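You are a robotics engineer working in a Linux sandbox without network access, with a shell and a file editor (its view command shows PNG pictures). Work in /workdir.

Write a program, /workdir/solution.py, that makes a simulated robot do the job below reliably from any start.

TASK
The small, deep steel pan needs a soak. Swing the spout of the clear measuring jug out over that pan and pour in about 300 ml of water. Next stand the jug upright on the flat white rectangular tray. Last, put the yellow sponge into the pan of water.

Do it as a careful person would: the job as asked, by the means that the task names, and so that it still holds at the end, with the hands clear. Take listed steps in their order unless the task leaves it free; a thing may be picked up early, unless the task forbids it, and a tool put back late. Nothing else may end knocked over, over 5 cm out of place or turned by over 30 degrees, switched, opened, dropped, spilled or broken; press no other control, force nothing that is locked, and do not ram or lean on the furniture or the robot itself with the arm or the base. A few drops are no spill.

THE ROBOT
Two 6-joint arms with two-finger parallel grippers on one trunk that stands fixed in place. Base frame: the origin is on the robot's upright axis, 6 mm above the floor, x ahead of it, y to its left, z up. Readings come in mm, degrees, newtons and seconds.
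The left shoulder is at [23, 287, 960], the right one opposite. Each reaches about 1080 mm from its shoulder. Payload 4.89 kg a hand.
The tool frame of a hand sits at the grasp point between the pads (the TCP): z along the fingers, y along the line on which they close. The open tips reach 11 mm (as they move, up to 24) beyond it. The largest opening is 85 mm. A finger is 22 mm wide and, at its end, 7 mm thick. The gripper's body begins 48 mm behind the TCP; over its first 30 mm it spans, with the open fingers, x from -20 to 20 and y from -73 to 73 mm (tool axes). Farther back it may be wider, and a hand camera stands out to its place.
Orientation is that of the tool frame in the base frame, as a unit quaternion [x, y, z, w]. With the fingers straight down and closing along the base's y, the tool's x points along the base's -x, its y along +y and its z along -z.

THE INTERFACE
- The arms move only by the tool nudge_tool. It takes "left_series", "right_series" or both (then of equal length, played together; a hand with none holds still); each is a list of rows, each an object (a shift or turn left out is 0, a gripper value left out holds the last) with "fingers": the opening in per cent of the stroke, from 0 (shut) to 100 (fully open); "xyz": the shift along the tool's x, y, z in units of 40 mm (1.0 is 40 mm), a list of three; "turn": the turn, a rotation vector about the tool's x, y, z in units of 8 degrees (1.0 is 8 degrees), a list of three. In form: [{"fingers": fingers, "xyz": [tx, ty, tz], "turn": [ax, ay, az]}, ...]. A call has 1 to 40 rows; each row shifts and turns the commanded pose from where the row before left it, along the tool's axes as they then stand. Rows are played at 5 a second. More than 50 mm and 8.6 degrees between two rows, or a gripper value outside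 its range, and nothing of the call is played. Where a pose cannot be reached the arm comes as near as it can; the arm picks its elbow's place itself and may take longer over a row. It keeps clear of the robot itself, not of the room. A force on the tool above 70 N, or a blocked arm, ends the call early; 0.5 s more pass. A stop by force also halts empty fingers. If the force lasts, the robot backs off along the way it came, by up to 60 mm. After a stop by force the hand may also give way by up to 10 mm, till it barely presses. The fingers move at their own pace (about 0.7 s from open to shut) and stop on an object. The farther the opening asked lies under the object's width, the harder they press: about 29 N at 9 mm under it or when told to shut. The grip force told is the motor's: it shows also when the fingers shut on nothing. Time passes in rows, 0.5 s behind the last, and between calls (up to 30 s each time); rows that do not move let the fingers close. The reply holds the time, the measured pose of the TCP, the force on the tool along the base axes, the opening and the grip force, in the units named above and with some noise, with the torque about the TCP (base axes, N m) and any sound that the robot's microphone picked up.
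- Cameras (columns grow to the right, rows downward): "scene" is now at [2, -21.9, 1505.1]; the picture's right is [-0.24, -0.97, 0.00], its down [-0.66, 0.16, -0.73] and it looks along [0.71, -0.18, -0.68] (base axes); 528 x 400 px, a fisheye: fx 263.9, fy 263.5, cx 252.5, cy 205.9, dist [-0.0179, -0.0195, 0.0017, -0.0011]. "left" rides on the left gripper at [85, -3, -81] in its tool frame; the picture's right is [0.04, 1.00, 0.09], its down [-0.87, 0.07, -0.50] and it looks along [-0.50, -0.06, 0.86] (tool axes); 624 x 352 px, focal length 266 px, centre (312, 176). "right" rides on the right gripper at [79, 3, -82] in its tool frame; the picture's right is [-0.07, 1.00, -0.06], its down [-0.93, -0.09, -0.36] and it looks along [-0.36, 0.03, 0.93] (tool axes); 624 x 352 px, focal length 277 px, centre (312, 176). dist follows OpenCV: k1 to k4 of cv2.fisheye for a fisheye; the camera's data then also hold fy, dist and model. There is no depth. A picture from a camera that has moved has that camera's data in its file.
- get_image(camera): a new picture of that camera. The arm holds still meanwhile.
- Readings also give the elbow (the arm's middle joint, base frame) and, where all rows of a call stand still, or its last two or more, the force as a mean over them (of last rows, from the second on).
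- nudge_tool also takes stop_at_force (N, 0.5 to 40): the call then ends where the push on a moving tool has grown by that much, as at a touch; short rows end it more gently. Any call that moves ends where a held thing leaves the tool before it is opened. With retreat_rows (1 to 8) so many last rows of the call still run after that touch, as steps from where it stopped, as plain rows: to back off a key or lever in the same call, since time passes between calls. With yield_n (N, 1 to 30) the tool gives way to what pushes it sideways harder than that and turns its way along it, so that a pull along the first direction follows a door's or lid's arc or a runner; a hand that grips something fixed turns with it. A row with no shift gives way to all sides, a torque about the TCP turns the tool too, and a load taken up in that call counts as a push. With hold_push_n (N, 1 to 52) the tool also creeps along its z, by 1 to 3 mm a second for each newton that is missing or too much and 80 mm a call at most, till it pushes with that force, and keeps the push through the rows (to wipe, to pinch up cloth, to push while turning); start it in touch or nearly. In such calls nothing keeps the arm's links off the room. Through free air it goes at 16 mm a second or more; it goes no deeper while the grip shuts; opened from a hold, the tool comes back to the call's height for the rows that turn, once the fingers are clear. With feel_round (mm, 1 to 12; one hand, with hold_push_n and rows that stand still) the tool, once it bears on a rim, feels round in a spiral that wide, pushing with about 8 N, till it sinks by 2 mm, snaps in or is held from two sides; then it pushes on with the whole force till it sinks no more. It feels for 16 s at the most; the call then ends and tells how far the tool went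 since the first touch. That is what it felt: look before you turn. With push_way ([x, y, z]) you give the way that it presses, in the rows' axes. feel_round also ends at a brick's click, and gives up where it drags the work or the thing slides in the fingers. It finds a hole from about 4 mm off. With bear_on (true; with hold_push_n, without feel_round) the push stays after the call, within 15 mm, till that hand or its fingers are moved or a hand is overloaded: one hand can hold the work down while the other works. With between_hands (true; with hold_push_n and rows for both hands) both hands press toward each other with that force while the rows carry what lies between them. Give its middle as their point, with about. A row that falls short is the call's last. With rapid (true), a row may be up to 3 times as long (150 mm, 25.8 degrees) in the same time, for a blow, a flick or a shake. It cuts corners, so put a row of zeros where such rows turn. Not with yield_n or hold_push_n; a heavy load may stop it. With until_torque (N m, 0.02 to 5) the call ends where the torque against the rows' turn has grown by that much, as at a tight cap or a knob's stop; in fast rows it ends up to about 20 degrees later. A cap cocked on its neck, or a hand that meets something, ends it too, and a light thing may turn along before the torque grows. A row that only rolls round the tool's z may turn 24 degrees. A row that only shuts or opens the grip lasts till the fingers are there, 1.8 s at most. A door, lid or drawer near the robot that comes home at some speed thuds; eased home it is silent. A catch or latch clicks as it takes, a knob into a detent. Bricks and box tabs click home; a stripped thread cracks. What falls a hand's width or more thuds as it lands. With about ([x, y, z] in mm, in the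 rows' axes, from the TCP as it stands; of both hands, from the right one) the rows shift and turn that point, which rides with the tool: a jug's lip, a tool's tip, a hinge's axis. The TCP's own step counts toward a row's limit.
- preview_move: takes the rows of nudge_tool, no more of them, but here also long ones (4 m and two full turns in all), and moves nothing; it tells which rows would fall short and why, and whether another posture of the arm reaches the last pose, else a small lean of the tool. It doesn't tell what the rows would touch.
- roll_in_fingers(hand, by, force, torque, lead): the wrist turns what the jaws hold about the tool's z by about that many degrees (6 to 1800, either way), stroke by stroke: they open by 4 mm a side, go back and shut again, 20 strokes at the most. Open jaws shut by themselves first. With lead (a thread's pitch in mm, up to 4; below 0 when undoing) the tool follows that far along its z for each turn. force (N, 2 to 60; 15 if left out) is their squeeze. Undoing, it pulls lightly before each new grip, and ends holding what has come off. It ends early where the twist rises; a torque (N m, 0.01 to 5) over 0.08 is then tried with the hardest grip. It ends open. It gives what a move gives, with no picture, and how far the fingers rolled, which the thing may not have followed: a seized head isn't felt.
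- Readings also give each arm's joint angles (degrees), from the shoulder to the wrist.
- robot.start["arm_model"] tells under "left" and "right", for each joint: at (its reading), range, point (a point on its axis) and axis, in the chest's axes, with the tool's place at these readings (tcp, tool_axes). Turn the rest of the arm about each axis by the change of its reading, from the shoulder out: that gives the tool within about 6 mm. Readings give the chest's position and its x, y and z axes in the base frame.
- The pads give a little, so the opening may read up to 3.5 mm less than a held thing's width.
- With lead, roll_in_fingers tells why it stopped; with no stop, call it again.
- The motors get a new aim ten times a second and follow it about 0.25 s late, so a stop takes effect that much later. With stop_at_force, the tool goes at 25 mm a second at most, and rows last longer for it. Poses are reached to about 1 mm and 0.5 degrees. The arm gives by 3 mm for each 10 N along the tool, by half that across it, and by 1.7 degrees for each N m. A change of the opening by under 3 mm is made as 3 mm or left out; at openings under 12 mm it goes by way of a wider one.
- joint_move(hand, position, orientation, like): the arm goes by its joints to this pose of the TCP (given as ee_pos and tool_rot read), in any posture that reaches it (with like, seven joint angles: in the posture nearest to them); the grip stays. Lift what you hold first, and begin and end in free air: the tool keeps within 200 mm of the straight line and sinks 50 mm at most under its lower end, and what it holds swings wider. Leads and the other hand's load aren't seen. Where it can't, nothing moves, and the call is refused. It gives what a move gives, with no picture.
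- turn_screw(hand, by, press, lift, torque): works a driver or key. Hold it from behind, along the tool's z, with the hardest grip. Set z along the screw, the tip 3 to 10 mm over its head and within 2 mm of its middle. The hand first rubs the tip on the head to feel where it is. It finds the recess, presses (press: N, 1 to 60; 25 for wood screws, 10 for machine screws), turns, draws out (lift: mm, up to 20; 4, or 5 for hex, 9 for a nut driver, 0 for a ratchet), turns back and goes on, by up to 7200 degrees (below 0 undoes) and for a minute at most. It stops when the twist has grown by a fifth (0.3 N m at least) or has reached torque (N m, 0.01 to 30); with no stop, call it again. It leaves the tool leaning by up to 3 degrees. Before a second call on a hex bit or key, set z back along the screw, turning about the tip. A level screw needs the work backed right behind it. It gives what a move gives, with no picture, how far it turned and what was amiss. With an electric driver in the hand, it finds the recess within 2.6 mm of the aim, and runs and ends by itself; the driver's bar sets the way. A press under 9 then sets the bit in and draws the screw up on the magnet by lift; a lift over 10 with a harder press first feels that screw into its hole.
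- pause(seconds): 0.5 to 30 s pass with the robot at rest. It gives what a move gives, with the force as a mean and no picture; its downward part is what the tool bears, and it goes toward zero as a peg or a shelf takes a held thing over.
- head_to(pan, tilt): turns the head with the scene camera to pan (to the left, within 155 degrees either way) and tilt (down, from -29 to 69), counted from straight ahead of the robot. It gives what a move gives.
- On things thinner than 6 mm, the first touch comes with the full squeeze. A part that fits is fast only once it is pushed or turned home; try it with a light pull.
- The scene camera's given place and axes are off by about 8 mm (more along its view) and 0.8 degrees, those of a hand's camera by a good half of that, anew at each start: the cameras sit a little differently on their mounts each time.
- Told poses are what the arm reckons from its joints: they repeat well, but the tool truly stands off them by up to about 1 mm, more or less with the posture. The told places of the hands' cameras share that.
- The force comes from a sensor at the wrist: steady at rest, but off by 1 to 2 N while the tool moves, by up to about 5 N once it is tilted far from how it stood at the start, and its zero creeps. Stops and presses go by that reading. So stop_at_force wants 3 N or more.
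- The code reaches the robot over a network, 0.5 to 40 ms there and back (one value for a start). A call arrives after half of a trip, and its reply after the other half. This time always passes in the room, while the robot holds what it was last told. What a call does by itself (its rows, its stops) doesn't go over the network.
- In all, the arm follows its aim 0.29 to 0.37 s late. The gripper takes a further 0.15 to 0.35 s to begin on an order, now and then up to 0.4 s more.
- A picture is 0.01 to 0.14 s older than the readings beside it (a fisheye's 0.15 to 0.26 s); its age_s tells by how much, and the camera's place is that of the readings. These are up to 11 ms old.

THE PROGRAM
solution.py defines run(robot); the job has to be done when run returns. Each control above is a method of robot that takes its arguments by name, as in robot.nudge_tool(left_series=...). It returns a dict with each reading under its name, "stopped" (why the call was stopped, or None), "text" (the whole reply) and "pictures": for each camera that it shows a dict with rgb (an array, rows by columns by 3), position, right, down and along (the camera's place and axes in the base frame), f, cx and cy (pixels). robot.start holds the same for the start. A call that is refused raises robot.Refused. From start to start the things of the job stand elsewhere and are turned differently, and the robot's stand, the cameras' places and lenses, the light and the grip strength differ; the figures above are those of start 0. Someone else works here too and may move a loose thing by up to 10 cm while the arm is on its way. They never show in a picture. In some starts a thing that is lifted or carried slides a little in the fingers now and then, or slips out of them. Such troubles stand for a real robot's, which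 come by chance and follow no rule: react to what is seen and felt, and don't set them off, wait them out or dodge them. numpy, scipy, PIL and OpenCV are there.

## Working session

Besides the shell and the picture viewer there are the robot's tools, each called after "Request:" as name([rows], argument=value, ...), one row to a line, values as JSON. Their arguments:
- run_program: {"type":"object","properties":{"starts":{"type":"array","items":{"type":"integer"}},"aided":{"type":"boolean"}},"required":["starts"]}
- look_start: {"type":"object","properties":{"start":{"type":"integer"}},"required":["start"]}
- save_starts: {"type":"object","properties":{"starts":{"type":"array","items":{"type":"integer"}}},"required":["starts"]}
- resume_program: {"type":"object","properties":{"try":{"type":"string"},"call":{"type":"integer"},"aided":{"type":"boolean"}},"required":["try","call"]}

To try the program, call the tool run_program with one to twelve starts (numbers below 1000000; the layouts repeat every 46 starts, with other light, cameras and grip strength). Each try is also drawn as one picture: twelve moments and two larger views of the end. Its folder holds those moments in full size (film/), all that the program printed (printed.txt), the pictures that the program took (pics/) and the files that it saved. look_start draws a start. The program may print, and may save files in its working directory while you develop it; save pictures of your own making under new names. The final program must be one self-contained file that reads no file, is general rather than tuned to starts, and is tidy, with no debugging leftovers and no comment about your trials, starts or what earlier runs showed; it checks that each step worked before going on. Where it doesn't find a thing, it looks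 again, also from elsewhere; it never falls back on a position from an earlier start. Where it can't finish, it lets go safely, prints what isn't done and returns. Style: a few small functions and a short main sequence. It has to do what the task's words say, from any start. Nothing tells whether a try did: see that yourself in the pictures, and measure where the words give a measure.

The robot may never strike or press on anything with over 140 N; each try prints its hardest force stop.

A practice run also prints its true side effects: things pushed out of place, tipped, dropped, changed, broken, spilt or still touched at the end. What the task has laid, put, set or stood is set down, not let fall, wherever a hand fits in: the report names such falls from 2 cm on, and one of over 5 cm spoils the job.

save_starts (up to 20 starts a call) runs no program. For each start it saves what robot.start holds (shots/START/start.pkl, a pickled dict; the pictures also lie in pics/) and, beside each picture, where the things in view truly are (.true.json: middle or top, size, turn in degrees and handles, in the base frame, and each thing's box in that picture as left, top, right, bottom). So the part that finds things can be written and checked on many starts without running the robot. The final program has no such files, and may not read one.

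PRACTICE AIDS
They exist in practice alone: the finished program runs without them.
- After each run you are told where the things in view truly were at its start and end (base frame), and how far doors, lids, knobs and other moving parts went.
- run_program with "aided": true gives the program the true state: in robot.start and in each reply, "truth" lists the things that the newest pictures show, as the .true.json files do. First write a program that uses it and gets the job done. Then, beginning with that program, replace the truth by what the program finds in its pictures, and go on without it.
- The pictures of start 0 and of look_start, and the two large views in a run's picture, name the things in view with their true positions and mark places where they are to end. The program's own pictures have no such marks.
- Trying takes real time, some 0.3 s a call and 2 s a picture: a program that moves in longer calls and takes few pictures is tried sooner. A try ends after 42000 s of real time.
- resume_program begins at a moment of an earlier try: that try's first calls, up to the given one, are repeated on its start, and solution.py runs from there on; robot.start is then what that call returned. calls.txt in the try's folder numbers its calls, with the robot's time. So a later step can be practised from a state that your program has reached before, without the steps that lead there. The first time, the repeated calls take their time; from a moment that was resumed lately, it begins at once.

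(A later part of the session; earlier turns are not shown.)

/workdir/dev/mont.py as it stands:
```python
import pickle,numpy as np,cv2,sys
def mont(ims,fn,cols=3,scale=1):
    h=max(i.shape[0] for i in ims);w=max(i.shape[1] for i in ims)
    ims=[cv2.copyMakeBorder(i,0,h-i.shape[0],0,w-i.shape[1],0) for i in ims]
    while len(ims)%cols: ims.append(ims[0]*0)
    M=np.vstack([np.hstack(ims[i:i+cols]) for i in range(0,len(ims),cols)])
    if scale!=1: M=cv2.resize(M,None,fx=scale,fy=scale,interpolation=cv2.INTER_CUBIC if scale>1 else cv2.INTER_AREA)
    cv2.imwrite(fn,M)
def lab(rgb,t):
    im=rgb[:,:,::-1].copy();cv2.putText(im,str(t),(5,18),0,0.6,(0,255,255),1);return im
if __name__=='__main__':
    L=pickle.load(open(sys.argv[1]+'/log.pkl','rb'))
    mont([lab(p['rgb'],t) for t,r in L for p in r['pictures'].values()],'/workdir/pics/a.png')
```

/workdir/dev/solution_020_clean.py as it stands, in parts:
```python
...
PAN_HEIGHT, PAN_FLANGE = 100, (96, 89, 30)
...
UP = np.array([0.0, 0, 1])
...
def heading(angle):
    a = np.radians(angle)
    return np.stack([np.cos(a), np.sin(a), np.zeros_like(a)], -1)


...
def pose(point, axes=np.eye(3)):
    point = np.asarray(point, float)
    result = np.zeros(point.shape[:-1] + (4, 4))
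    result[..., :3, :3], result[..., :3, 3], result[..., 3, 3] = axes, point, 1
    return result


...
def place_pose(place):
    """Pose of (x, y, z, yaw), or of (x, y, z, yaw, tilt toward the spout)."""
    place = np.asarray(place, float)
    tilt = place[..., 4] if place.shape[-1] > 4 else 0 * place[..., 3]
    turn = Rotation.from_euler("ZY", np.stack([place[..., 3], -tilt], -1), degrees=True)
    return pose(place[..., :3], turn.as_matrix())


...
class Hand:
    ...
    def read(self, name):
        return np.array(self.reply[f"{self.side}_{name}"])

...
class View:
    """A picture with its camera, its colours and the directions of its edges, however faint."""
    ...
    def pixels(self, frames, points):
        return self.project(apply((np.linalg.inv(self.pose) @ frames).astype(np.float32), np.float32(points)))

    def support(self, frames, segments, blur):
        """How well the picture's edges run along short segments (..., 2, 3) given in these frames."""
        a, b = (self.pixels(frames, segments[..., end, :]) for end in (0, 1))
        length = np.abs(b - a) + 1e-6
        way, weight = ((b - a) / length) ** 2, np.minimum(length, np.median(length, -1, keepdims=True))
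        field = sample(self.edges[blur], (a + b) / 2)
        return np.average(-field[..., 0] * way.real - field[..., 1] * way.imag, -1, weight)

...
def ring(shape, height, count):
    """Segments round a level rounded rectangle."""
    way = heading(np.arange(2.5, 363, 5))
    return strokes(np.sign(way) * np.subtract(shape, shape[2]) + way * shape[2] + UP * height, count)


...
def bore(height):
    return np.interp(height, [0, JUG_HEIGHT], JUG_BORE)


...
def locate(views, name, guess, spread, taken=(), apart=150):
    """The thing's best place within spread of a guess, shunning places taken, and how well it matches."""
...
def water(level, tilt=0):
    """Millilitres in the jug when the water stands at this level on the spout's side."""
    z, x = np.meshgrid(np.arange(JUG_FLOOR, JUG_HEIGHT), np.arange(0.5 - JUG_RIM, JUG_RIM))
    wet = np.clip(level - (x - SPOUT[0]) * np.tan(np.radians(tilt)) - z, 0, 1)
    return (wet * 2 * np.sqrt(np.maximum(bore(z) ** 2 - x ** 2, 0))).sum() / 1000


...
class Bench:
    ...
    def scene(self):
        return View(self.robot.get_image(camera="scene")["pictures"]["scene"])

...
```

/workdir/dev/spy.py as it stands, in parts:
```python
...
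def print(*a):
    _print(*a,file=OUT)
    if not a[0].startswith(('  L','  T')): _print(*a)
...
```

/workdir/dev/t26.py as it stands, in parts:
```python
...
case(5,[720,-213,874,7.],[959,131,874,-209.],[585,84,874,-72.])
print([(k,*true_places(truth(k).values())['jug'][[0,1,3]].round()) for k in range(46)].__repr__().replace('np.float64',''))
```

View /workdir/runs/022_start131/film.png

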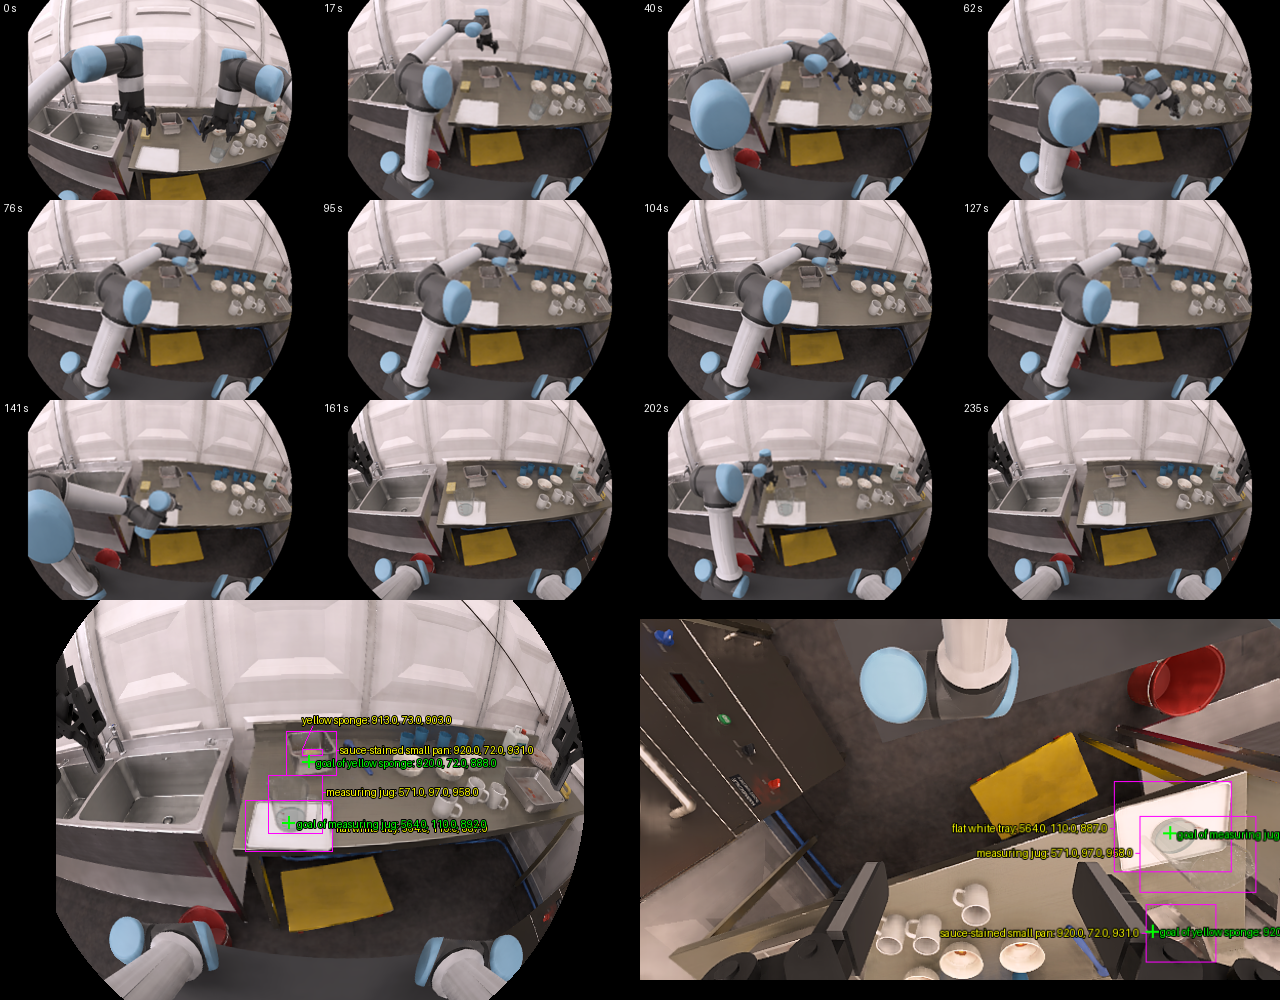

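```bash
cd /workdir/dev; cat > amount2.py <<'EOF'
import sys,glob,json
for f in ('a_head','b_arm','c_see','d_plan'): exec(open(f'/workdir/src/{f}.py').read())
from mont import *
TR={121:([685,-190,945,-141],[650,78,949,-107]),130:([585,-338,957,-12],[590,-32,961,109]),120:([552,-237,950,-129],[560,-2,954,-108]),
131:([584,-271,954,169],[571,97,958,-109]),135:([538,-213,943,77],[504,198,947,122]),186:([665,-124,962,-49],[551,201,966,-79]),
195:([546,-123,951,-17],[560,107,955,-106]),185:([652,-88,955,113],[617,201,959,44]),132:([682,262,952,107],[490,519,956,64]),
136:([739,-68,960,126],[509,-18,964,122]),209:([534,-223,946,141],[654,10,950,-109]),229:([668,-282,945,-162],[595,162,949,-91])}
def load(f):
    p={k:np.array(v) if isinstance(v,list) else v for k,v in json.load(open(f[:-3]+'json')).items()};p['rgb']=cv2.imread(f)[...,::-1].copy();return p
for s in map(int,sys.argv[1:]):
    r=f'/workdir/runs/022_start{s}'
    calls=[l.split()[-1] for l in open(r+'/calls.txt')];files=sorted(glob.glob(r+'/pics/*.png'))[3:]
    idx=[i for i,c in enumerate(calls) if c=='get_image'];ps=[i for i,c in enumerate(calls) if c=='pause']
    H=[(i,f) for i,f in zip(idx,files) if 'scene' not in f];out=[]
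    for fs,g,t in (([f for i,f in H if i<ps[0]][:8],62,TR[s][0]),([f for i,f in H if i>ps[-1]],28,TR[s][1])):
        P=np.array([*t,g],float);P[:3]-=16.5*heading(P[3])+UP*72.5;L=[]
        for f in fs:
            V=View(load(f));c=V.pixels(place_pose(P[:4])[None],ring([50]*3,g,12)[:,0])[0]
            if c.real.min()<0 or c.real.max()>624 or c.imag.min()<0 or c.imag.max()>352: continue
            p,sc=locate([V],'jug',P,[18,18,18,6,20])
            lv=np.arange(g-20,g+20,.5);e=V.support(place_pose(np.tile(p[:4],(len(lv),1))),ring((1,1,1),0,48)*bore(lv)[:,None,None,None]+UP*lv[:,None,None,None],1)
            d=V.pose[:3,3]-p[:3];obl=np.degrees(np.arccos(d[2]/np.linalg.norm(d)))
            L.append((f.split('/')[-1][:5],round(obl),round(float(sc),2),float(lv[e.argmax()]),round(float(e.max()),2)))
        good=[l for l in L if l[1]>18 and l[2]>.25 and l[4]>.3] or L
        out.append(np.median([l[3] for l in good]));print('   ',*L)
    print(s,out,round(water(out[0])),round(water(out[0])-water(out[1])),flush=True)
EOF
(python3 amount2.py 120 121 130 131 132 135 > /tmp/a1.txt &  python3 amount2.py 136 185 186 195 209 229 > /tmp/a2.txt; wait); cat /tmp/a1.txt /tmp/a2.txt | sed "s/np.float64//g; s/'//g"
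```

```text
    (013_l, 37, 0.24, 63.5, 0.19) (015_l, 47, 0.26, 59.0, 0.32) (018_l, 19, 0.52, 61.0, 0.66) (020_l, 23, 0.47, 62.0, 0.66) (026_l, 59, 0.24, 60.0, 0.51)
    (091_l, 8, 0.52, 18.5, 0.82) (093_l, 24, 0.46, 22.5, 0.58)
120 [(61.0), (22.5)] 450 320
    (008_l, 43, 0.27, 52.0, 0.59) (013_l, 40, 0.29, 53.0, 0.19) (015_l, 50, 0.44, 51.5, 0.57) (018_l, 26, 0.47, 52.0, 0.62) (020_l, 23, 0.49, 52.0, 0.64) (026_l, 59, 0.3, 52.0, 0.5)
    (090_l, 8, 0.46, 8.0, 0.7) (092_l, 23, 0.44, 14.5, 0.62) (103_l, 31, 0.33, 16.0, 0.65)
121 [(52.0), (15.25)] 373 301
    (013_l, 41, 0.26, 67.5, 0.22) (015_l, 50, 0.22, 67.5, 0.25) (018_l, 27, 0.38, 68.0, 0.65) (020_l, 27, 0.38, 66.0, 0.62) (027_r, 58, 0.31, 65.0, 0.46)
    (091_r, 10, 0.45, 26.0, 0.68) (093_r, 24, 0.31, 28.5, 0.45)
130 [(66.0), (28.5)] 494 316
    (013_l, 44, 0.37, 56.0, 0.4) (015_l, 52, 0.5, 57.5, 0.55) (018_l, 23, 0.59, 57.0, 0.73) (020_l, 24, 0.55, 57.0, 0.72) (026_l, 55, 0.44, 56.5, 0.58)
    (090_l, 8, 0.51, 8.0, 0.73) (092_l, 21, 0.35, 16.0, 0.33)
131 [(57.0), (16.0)] 416 338
    (013_l, 42, 0.5, 62.5, 0.7) (015_l, 48, 0.49, 61.5, 0.69) (018_l, 5, 0.62, 61.5, 0.85) (020_l, 18, 0.57, 61.5, 0.74) (026_l, 58, 0.35, 61.5, 0.59)
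    (090_l, 4, 0.6, 15.5, 0.87) (092_l, 19, 0.47, 25.5, 0.67)
132 [(61.5), (25.5)] 454 301
    (013_l, 47, 0.3, 53.0, 0.46) (015_l, 54, 0.27, 54.5, 0.37) (018_l, 18, 0.5, 54.0, 0.58) (020_l, 19, 0.49, 54.0, 0.59) (027_r, 60, 0.3, 53.5, 0.44)
    (091_r, 14, 0.41, 16.0, 0.61) (093_r, 21, 0.32, 20.0, 0.38)
135 [(53.75), (20.0)] 388 278
    (013_l, 37, 0.26, 69.5, 0.55) (015_l, 50, 0.45, 68.0, 0.58) (018_l, 22, 0.6, 66.0, 0.74) (020_l, 21, 0.59, 66.5, 0.71) (027_r, 58, 0.29, 66.5, 0.48)
    (091_r, 8, 0.43, 10.0, 0.64) (093_r, 22, 0.3, 29.5, 0.4)
136 [(66.5), (29.5)] 498 312
    (013_l, 40, 0.42, 54.0, 0.76) (015_l, 47, 0.46, 52.5, 0.7) (018_l, 16, 0.63, 50.5, 0.79) (020_l, 19, 0.62, 51.5, 0.74) (026_l, 59, 0.4, 51.0, 0.56)
    (129_l, 4, 0.62, 8.0, 0.9) (131_l, 19, 0.54, 16.5, 0.72)
185 [(52.0), (16.5)] 373 291
    (013_l, 47, 0.15, 79.0, 0.13) (015_l, 56, 0.2, 56.0, 0.16) (018_l, 18, 0.38, 56.0, 0.56) (020_l, 26, 0.29, 57.0, 0.47) (027_r, 59, 0.36, 56.0, 0.52)
    (118_l, 11, 0.41, 16.5, 0.65) (120_l, 26, 0.34, 18.5, 0.5)
186 [(56.5), (18.5)] 411 313
    (018_r, 9, 0.58, 50.5, 0.77) (020_r, 23, 0.41, 55.0, 0.63) (026_r, 62, 0.32, 52.5, 0.52)
    (091_r, 12, 0.52, 10.5, 0.77) (093_r, 23, 0.42, 15.5, 0.41)
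195 [(53.75), (15.5)] 388 314
    (018_r, 3, 0.52, 58.0, 0.71) (020_r, 19, 0.49, 55.5, 0.58) (028_l, 54, 0.31, 55.0, 0.38)
    (093_l, 8, 0.44, 8.0, 0.75) (095_l, 23, 0.42, 19.0, 0.44)
209 [(55.25), (19.0)] 401 299
    (018_l, 26, 0.45, 66.0, 0.63) (020_l, 27, 0.43, 65.5, 0.61) (026_l, 58, 0.23, 63.5, 0.34)
    (090_l, 5, 0.41, 8.5, 0.72) (092_l, 20, 0.35, 26.0, 0.39)
229 [(65.75), (26.0)] 491 334
```

```bash
cd /workdir/dev; ls ../runs/022_start185/pics | grep png | tr '\n' ' '; awk '{printf "%s:%s ", $1, substr($4,1,3)}' ../runs/022_start185/calls.txt; python3 - <<'EOF'
import sys,glob,json
for f in ('a_head','b_arm','c_see','d_plan'): exec(open(f'/workdir/src/{f}.py').read())
from mont import *
np.set_printoptions(suppress=True,precision=1)
def load(f):
    p={k:np.array(v) if isinstance(v,list) else v for k,v in json.load(open(f[:-3]+'json')).items()};p['rgb']=cv2.imread(f)[...,::-1].copy();return p
fs=sorted(glob.glob('/workdir/runs/022_start185/pics/*scene.png'))[1:]
P=np.array([986,225,883,118.]);ims=[]
print()
for i,f in enumerate(fs):
    V=View(load(f))
    if i==0: P=locate([V],'pan',P,[60,60,0,30])[0]
    a=locate([V],'pan',P,[7,7,0,5]);b=locate([V],'pan',P,[110,110,0,45]);print(f[-13:],a[0],round(a[1],2),b[0],round(b[1],2))
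    im=cv2.resize(V.picture['rgb'],None,fx=3,fy=3,interpolation=cv2.INTER_CUBIC)
    for p,col in ((a[0],(0,255,0)),(b[0],(255,0,0))):
        c=V.pixels(place_pose(p)[None],ring(PAN_FLANGE,100,20)[:,0])[0]*3+1+1j
        for q in c: cv2.circle(im,(int(q.real),int(q.imag)),2,col,-1)
    if i==0: x,y=int(c.real.mean()),int(c.imag.mean())
    ims.append(lab(im[y-160:y+160,x-200:x+200].copy(),f[-13:]))
mont(ims,'/workdir/pics/a.png',4,1)
EOF
```

```text
000_left.png 000_right.png 000_scene.png 005_scene.png 008_left.png 010_left.png 013_left.png 015_left.png 018_left.png 020_left.png 023_left.png 026_left.png 035_scene.png 048_scene.png 051_left.png 053_left.png 056_left.png 058_left.png 061_left.png 063_left.png 066_left.png 069_left.png 078_scene.png 089_scene.png 104_scene.png 119_scene.png 121_scene.png 129_left.png 131_left.png 135_scene.png 137_left.png 139_left.png 142_left.png 144_left.png 147_left.png 149_left.png 157_left.png 163_left.png 165_left.png 1:nud 2:nud 3:hea 4:get 5:nud 6:get 7:nud 8:get 9:nud 10:get 11:nud 12:get 13:nud 14:get 15:nud 16:get 17:nud 18:get 19:nud 20:get 21:nud 22:nud 23:nud 24:nud 25:nud 26:nud 27:get 28:nud 29:nud 30:nud 31:nud 32:nud 33:nud 34:nud 35:nud 36:hea 37:get 38:nud 39:get 40:nud 41:get 42:nud 43:get 44:nud 45:get 46:nud 47:get 48:nud 49:get 50:nud 51:get 52:nud 53:get 54:nud 55:nud 56:nud 57:nud 58:nud 59:nud 60:get 61:nud 62:pau 63:pau 64:pau 65:pau 66:pau 67:pau 68:pau 69:pau 70:get 71:nud 72:nud 73:pau 74:nud 75:pau 76:pau 77:pau 78:pau 79:pau 80:pau 81:pau 82:pau 83:get 84:nud 85:nud 86:pau 87:nud 88:pau 89:pau 90:pau 91:pau 92:pau 93:pau 94:pau 95:pau 96:get 97:nud 98:get 99:nud 100:nud 101:nud 102:nud 103:nud 104:nud 105:get 106:nud 107:get 108:nud 109:hea 110:get 111:nud 112:get 113:nud 114:get 115:nud 116:get 117:nud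 118:get 119:nud 120:get 121:nud 122:get 123:nud 124:nud 125:nud 126:nud 127:nud 128:nud 129:get 130:nud 131:nud 132:nud 133:nud 134:get 135:nud 136:get 137:nud 
005_scene.png [1007.2  244.9  883.   117.8] 0.49 [1006.7  244.8  883.   118. ] 0.49
035_scene.png [1013.7  238.2  883.   122.9] 0.22 [1063.4  315.8  883.    93.2] 0.39
048_scene.png [1006.8  243.3  883.   116.8] 0.5 [1007.   243.8  883.   116.7] 0.5
078_scene.png [1013.7  245.1  883.   122.9] 0.16 [1062.1  324.1  883.    72.9] 0.31
089_scene.png [1005.9  245.3  883.   117.8] 0.51 [1005.8  245.3  883.   117.9] 0.51
104_scene.png [1006.3  246.   883.   118.1] 0.51 [1006.4  245.9  883.   118.3] 0.51
119_scene.png [1006.6  246.3  883.   118.5] 0.5 [1006.4  246.1  883.   118.3] 0.5
121_scene.png [1006.5  245.7  883.   118. ] 0.44 [1006.6  245.4  883.   118. ] 0.44
135_scene.png [1008.4  241.8  883.   115.7] 0.49 [1008.4  242.4  883.   116. ] 0.49
```

View /workdir/pics/a.png

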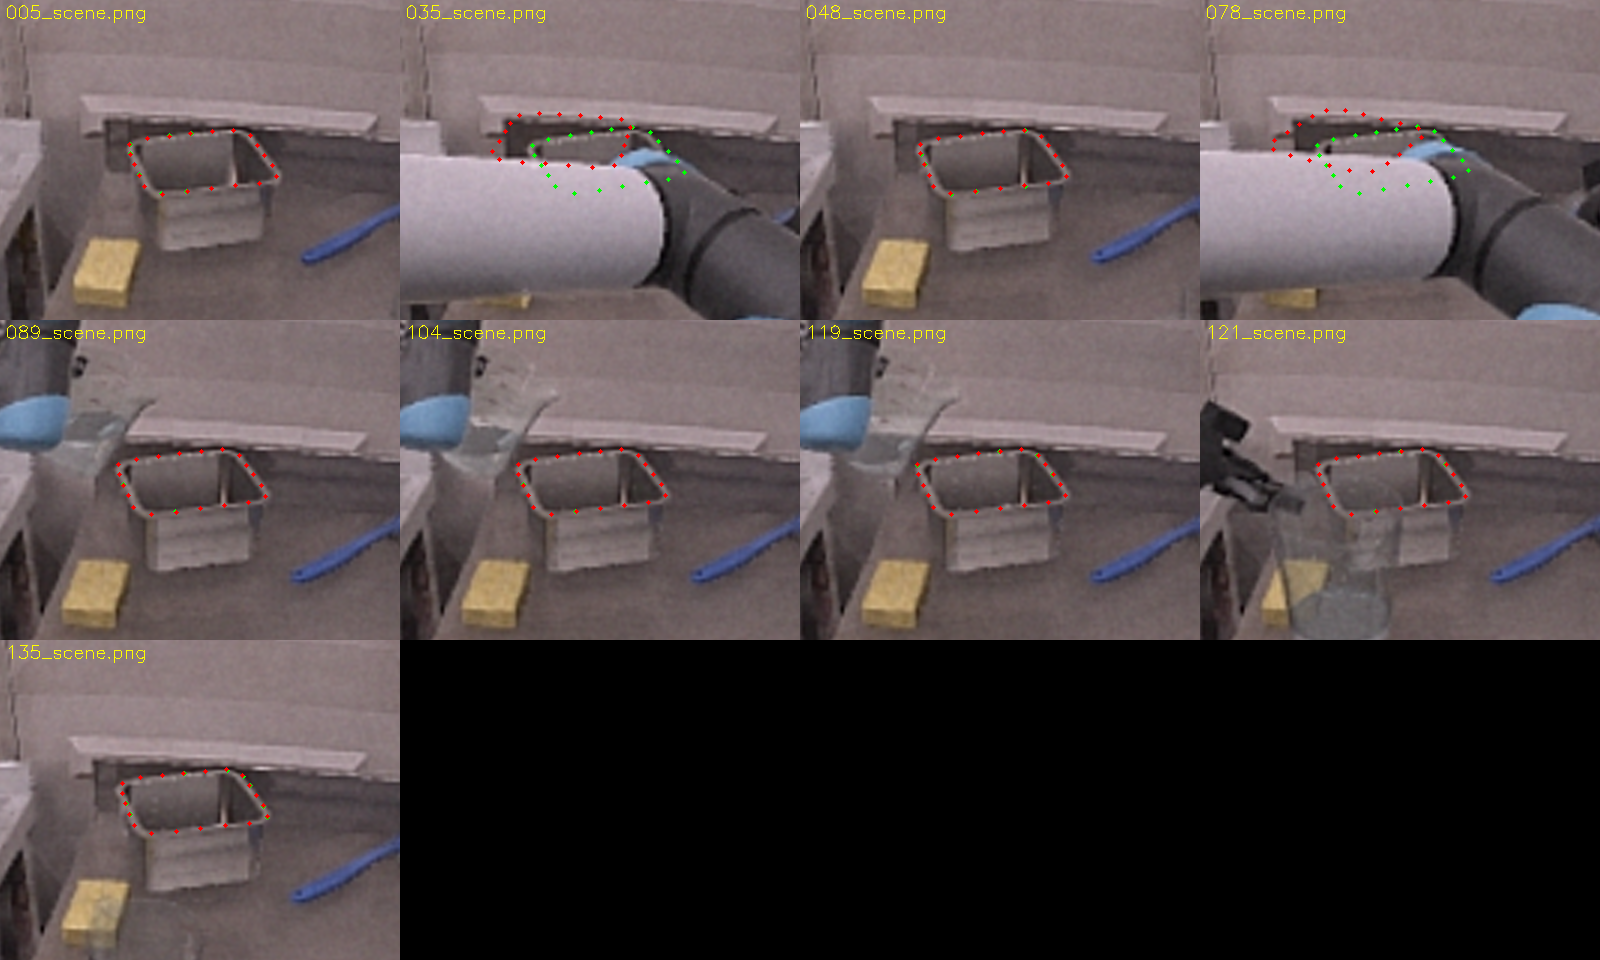

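Request:
run_program(starts=[32203,69005,102218,142607,198774,255540,322012,414023,506031,598033,690041,874042])

```text
start 32203: the simulator could not run this start; take another

start 69005: the simulator could not run this start; take another

start 102218: the simulator could not run this start; take another

start 142607: the simulator could not run this start; take another

start 198774: the program ran to its end; ended at 238 s after 104 calls; force stops 0; side effects: none; picture: runs/023_start198774/film.png
truly, at the start (base frame, mm): measuring jug middle [698.0, -185.0, 949.0], turned -89.0 degrees; sauce-stained small pan middle [900.0, 100.0, 927.0], turned -67.0 degrees; flat white tray middle [568.0, 117.0, 883.0], turned -104.0 degrees; yellow sponge middle [794.0, 275.0, 895.0]; dirty crew mug middle [576.0, -373.0, 920.0], turned -120.0 degrees
truly, at the end (base frame, mm): measuring jug middle [580.0, 110.0, 953.0], turned -80.0 degrees; sauce-stained small pan middle [900.0, 100.0, 927.0], turned -67.0 degrees; flat white tray middle [568.0, 117.0, 883.0], turned -104.0 degrees; yellow sponge middle [909.0, 106.0, 903.0]
Done.

start 255540: the simulator could not run this start; take another

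start 322012: the simulator could not run this start; take another

start 414023: the simulator could not run this start; take another

start 506031: the simulator could not run this start; take another

start 598033: the simulator could not run this start; take another

start 690041: the simulator could not run this start; take another

start 874042: the simulator could not run this start; take another
```

```bash
cd /workdir; for d in runs/023_*; do echo "== $d last pic $(ls $d/pics | tail -1) $(stat -c %y $d/pics | cut -c12-19) calls $(ls $d/.link 2>/dev/null | grep -c '^call')"; cat $d/printed.txt; done; cmp solution.py dev/solution_022.py
```

```text
== runs/023_start102218 last pic 081_scene.png 21:45:27 calls 71
== runs/023_start142607 last pic 082_scene.png 21:45:52 calls 71
== runs/023_start198774 last pic 126_left.png 21:47:53 calls 0
Done.
== runs/023_start255540 last pic 082_scene.png 21:47:48 calls 70
== runs/023_start322012 last pic 081_scene.png 21:47:22 calls 70
== runs/023_start32203 last pic 082_scene.png 21:43:59 calls 71
== runs/023_start414023 last pic 083_scene.png 21:45:38 calls 71
== runs/023_start506031 last pic 109_scene.png 21:45:17 calls 93
== runs/023_start598033 last pic 110_scene.png 21:47:34 calls 91
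== runs/023_start690041 last pic 082_scene.png 21:45:52 calls 70
== runs/023_start69005 last pic 082_scene.png 21:45:07 calls 70
== runs/023_start874042 last pic 081_scene.png 21:46:32 calls 70
```

```bash
cd /workdir/dev; sed -i "s#r=f'/workdir/runs/022_start{s}'#r=glob.glob(f'/workdir/runs/02[2-9]_start{s}')[0]#; s#^def load#exec(open('/workdir/dev/tr.py').read())\ndef load#" amount2.py; echo 'TR[198774]=([698,-185,949,-89],[580,110,953,-80])' > tr.py; python3 amount2.py 198774 | sed "s/np.float64//g; s/'//g"; python3 -c "
from mont import *
import cv2
ims=[lab(cv2.imread(f'/workdir/runs/023_start198774/pics/{n}.png')[...,::-1].copy(),n) for n in ('124_left','126_left')]
mont(ims,'/workdir/pics/a.png',2,1.3)"
```

```text
    (013_l, 46, 0.16, 52.5, 0.18) (015_l, 56, 0.15, 67.5, -0.03) (018_l, 25, 0.32, 59.5, 0.59) (020_l, 24, 0.31, 61.0, 0.57) (023_l, 15, 0.42, 56.5, 0.56) (026_l, 24, 0.37, 57.5, 0.65)
    (090_l, 11, 0.38, 20.0, 0.58) (092_l, 25, 0.32, 21.5, 0.44)
198774 [(59.5), (21.5)] 437 315
```

View /workdir/pics/a.png

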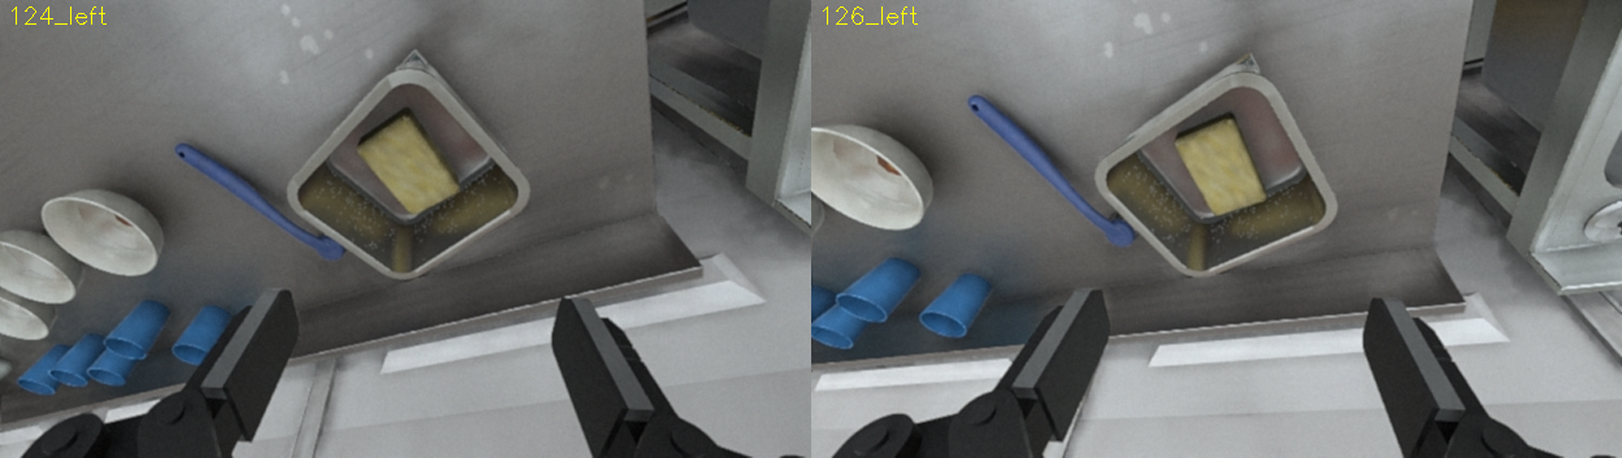

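Request:
run_program(starts=[32249,69051,102264,506077,598079,874088])

```text
start 32249: the program ran to its end; ended at 230 s after 104 calls; force stops 0; side effects: none; picture: runs/024_start32249/film.png
truly, at the start (base frame, mm): measuring jug middle [610.0, -334.0, 945.0], turned -4.0 degrees; sauce-stained small pan middle [835.0, 37.0, 922.0], turned 32.0 degrees; flat white tray middle [559.0, 104.0, 878.0], turned -90.0 degrees; yellow sponge middle [756.0, 205.0, 890.0]
truly, at the end (base frame, mm): measuring jug middle [568.0, 115.0, 949.0], turned 97.0 degrees; sauce-stained small pan middle [835.0, 37.0, 922.0], turned 32.0 degrees; flat white tray middle [559.0, 104.0, 878.0], turned -90.0 degrees; yellow sponge middle [836.0, 35.0, 894.0]
Done.

start 69051: the program ran to its end; ended at 252 s after 105 calls; force stops 0; side effects: none; picture: runs/024_start69051/film.png
truly, at the start (base frame, mm): measuring jug middle [704.0, -169.0, 947.0], turned 163.0 degrees; sauce-stained small pan middle [977.0, 114.0, 924.0], turned -155.0 degrees; flat white tray middle [565.0, 93.0, 880.0], turned -115.0 degrees; yellow sponge middle [797.0, 220.0, 892.0]
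truly, at the end (base frame, mm): measuring jug middle [568.0, 78.0, 951.0], turned -110.0 degrees; sauce-stained small pan middle [977.0, 114.0, 924.0], turned -155.0 degrees; flat white tray middle [565.0, 93.0, 880.0], turned -115.0 degrees; yellow sponge middle [977.0, 115.0, 896.0]
Done.

start 102264: the program ran to its end; ended at 233 s after 104 calls; force stops 0; side effects: none; picture: runs/024_start102264/film.png
truly, at the start (base frame, mm): measuring jug middle [694.0, 190.0, 953.0], turned -22.0 degrees; sauce-stained small pan middle [686.0, 802.0, 930.0], turned -135.0 degrees; flat white tray middle [567.0, 432.0, 886.0], turned -68.0 degrees; yellow sponge middle [558.0, 683.0, 898.0]
truly, at the end (base frame, mm): measuring jug middle [579.0, 430.0, 957.0], turned -50.0 degrees; sauce-stained small pan middle [686.0, 802.0, 930.0], turned -135.0 degrees; flat white tray middle [567.0, 432.0, 886.0], turned -68.0 degrees; yellow sponge middle [685.0, 802.0, 902.0]
Done.

start 506077: the program ran to its end; ended at 314 s after 127 calls; force stops 0; side effects: none; picture: runs/024_start506077/film.png
truly, at the start (base frame, mm): measuring jug middle [682.0, -222.0, 951.0], turned -28.0 degrees; sauce-stained small pan middle [987.0, 183.0, 928.0], turned 93.0 degrees; flat white tray middle [606.0, 110.0, 884.0], turned -178.0 degrees; yellow sponge middle [841.0, 186.0, 896.0]
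truly, at the end (base frame, mm): measuring jug middle [618.0, 122.0, 955.0], turned 47.0 degrees; sauce-stained small pan middle [987.0, 183.0, 928.0], turned 93.0 degrees; flat white tray middle [606.0, 110.0, 884.0], turned -178.0 degrees; yellow sponge middle [987.0, 192.0, 900.0]
Done.

start 598079: the program ran to its end; ended at 320 s after 127 calls; force stops 0; side effects: none; picture: runs/024_start598079/film.png
truly, at the start (base frame, mm): measuring jug middle [595.0, -271.0, 959.0], turned 129.0 degrees; sauce-stained small pan middle [1006.0, 45.0, 937.0], turned -16.0 degrees; flat white tray middle [609.0, 67.0, 893.0], turned 174.0 degrees; yellow sponge middle [852.0, 163.0, 905.0]
truly, at the end (base frame, mm): measuring jug middle [609.0, 55.0, 963.0], turned -108.0 degrees; sauce-stained small pan middle [1006.0, 45.0, 937.0], turned -15.0 degrees; flat white tray middle [609.0, 67.0, 893.0], turned 174.0 degrees; yellow sponge middle [1007.0, 41.0, 909.0]
Done.

start 874088: the program ran to its end; ended at 317 s after 127 calls; force stops 0; side effects: none; picture: runs/024_start874088/film.png
truly, at the start (base frame, mm): measuring jug middle [555.0, -206.0, 958.0], turned 82.0 degrees; sauce-stained small pan middle [1009.0, 44.0, 936.0], turned 65.0 degrees; flat white tray middle [599.0, 72.0, 892.0], turned -89.0 degrees; yellow sponge middle [824.0, 139.0, 904.0]
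truly, at the end (base frame, mm): measuring jug middle [600.0, 52.0, 962.0], turned -110.0 degrees; sauce-stained small pan middle [1010.0, 44.0, 936.0], turned 65.0 degrees; flat white tray middle [599.0, 72.0, 892.0], turned -89.0 degrees; yellow sponge middle [1004.0, 38.0, 908.0]
Done.
```

```bash
cd /workdir; cmp solution.py dev/solution_022.py && echo same; cd dev; cat >> tr.py <<'EOF'
TR[32249]=([610,-334,945,-4],[568,115,949,97])
TR[69051]=([704,-169,947,163],[568,78,951,-110])
TR[102264]=([694,190,953,-22],[579,430,957,-50])
TR[506077]=([682,-222,951,-28],[618,122,955,47])
TR[598079]=([595,-271,959,129],[609,55,963,-108])
TR[874088]=([555,-206,958,82],[600,52,962,-110])
EOF
(python3 amount2.py 32249 69051 102264 > /tmp/a1.txt &  python3 amount2.py 506077 598079 874088 > /tmp/a2.txt; wait); cat /tmp/a1.txt /tmp/a2.txt | sed "s/np.float64//g; s/'//g"; python3 amount.py ../runs/024_*; cd ..; grep -nE 'open\(|pickle|truth|print\(|^import|^from' solution.py
```

```text
same
    (018_r, 11, 0.57, 54.0, 0.78) (020_r, 24, 0.37, 53.5, 0.56) (026_r, 56, 0.36, 52.0, 0.55)
    (090_r, 14, 0.45, 16.0, 0.64) (092_r, 25, 0.36, 16.0, 0.46)
32249 [(52.75), (16.0)] 379 301
    (013_l, 42, 0.31, 64.5, 0.56) (015_l, 54, 0.3, 60.5, 0.13) (018_l, 26, 0.49, 66.5, 0.68) (020_l, 27, 0.48, 66.5, 0.67) (026_l, 55, 0.41, 65.5, 0.43)
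    (090_l, 9, 0.47, 25.5, 0.73) (092_l, 23, 0.42, 27.5, 0.49)
69051 [(66.0), (27.5)] 494 324
    (013_l, 32, 0.47, 62.0, 0.74) (015_l, 42, 0.4, 61.0, 0.71) (018_l, 4, 0.57, 61.5, 0.84) (020_l, 19, 0.51, 58.5, 0.76) (026_l, 56, 0.38, 59.0, 0.67)
    (090_l, 5, 0.54, 12.5, 0.87) (092_l, 19, 0.43, 20.5, 0.55)
102264 [(60.0), (20.5)] 441 328
    (013_l, 41, 0.23, 53.5, 0.42) (015_l, 50, 0.42, 53.0, 0.6) (018_l, 23, 0.44, 53.0, 0.73) (020_l, 22, 0.45, 52.5, 0.7) (024_r, 17, 0.45, 53.5, 0.54) (027_r, 26, 0.45, 52.0, 0.73)
    (118_l, 4, 0.5, 8.0, 0.84) (120_l, 19, 0.38, 15.5, 0.54)
506077 [(52.75), (15.5)] 379 305
    (013_l, 45, 0.31, 64.5, 0.45) (015_l, 54, 0.29, 63.5, 0.3) (018_l, 27, 0.38, 65.0, 0.48) (020_l, 25, 0.39, 64.0, 0.54) (027_r, 53, 0.31, 63.5, 0.4)
    (116_l, 10, 0.43, 8.0, 0.66) (118_l, 25, 0.34, 24.5, 0.45)
598079 [(64.25), (24.5)] 478 333
    (013_l, 38, 0.39, 64.5, 0.76) (015_l, 46, 0.41, 62.5, 0.73) (018_l, 18, 0.61, 60.5, 0.78) (020_l, 19, 0.58, 62.0, 0.77) (027_r, 53, 0.36, 61.5, 0.53)
    (116_l, 5, 0.61, 15.0, 0.89) (118_l, 19, 0.57, 24.5, 0.61)
874088 [(62.25), (24.5)] 461 315
start102264 [61.9 19.8] 349
start32249 [53.9 16.9] 305
start506077 [53.6 16.5] 304
start598079 [64.9 23.6] 346
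start69051 [66.9 27.4] 332
start874088 [64.2 22.5] 347
6:from collections import namedtuple
7:from itertools import product
9:import cv2
10:import numpy as np
11:from scipy.spatial.transform import Rotation, Slerp
1038:        print(f"Trouble: {trouble}.")
1046:    print("Not done: " + "; ".join(step.__doc__ for step in steps) + "." if steps else "Done.")
```

View /workdir/pics/a.png

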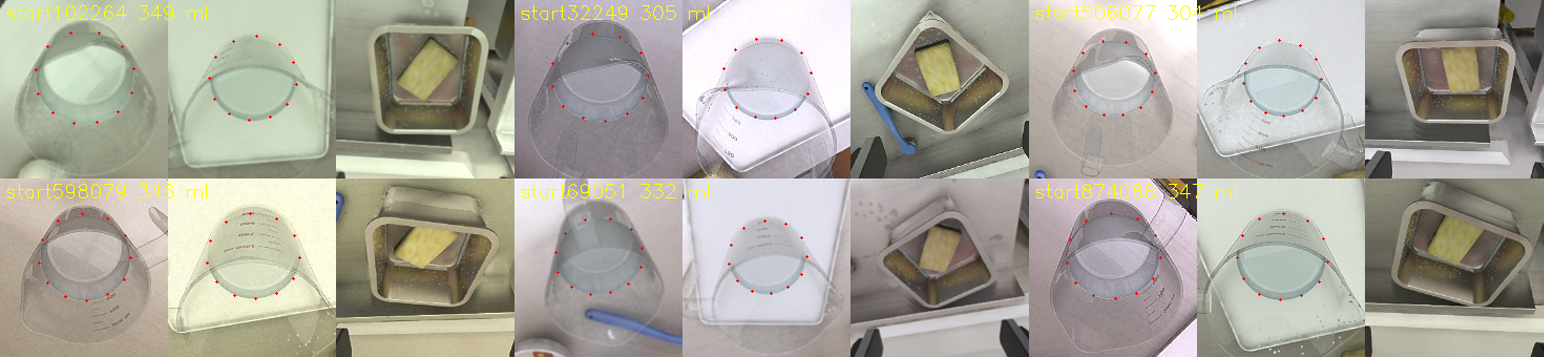

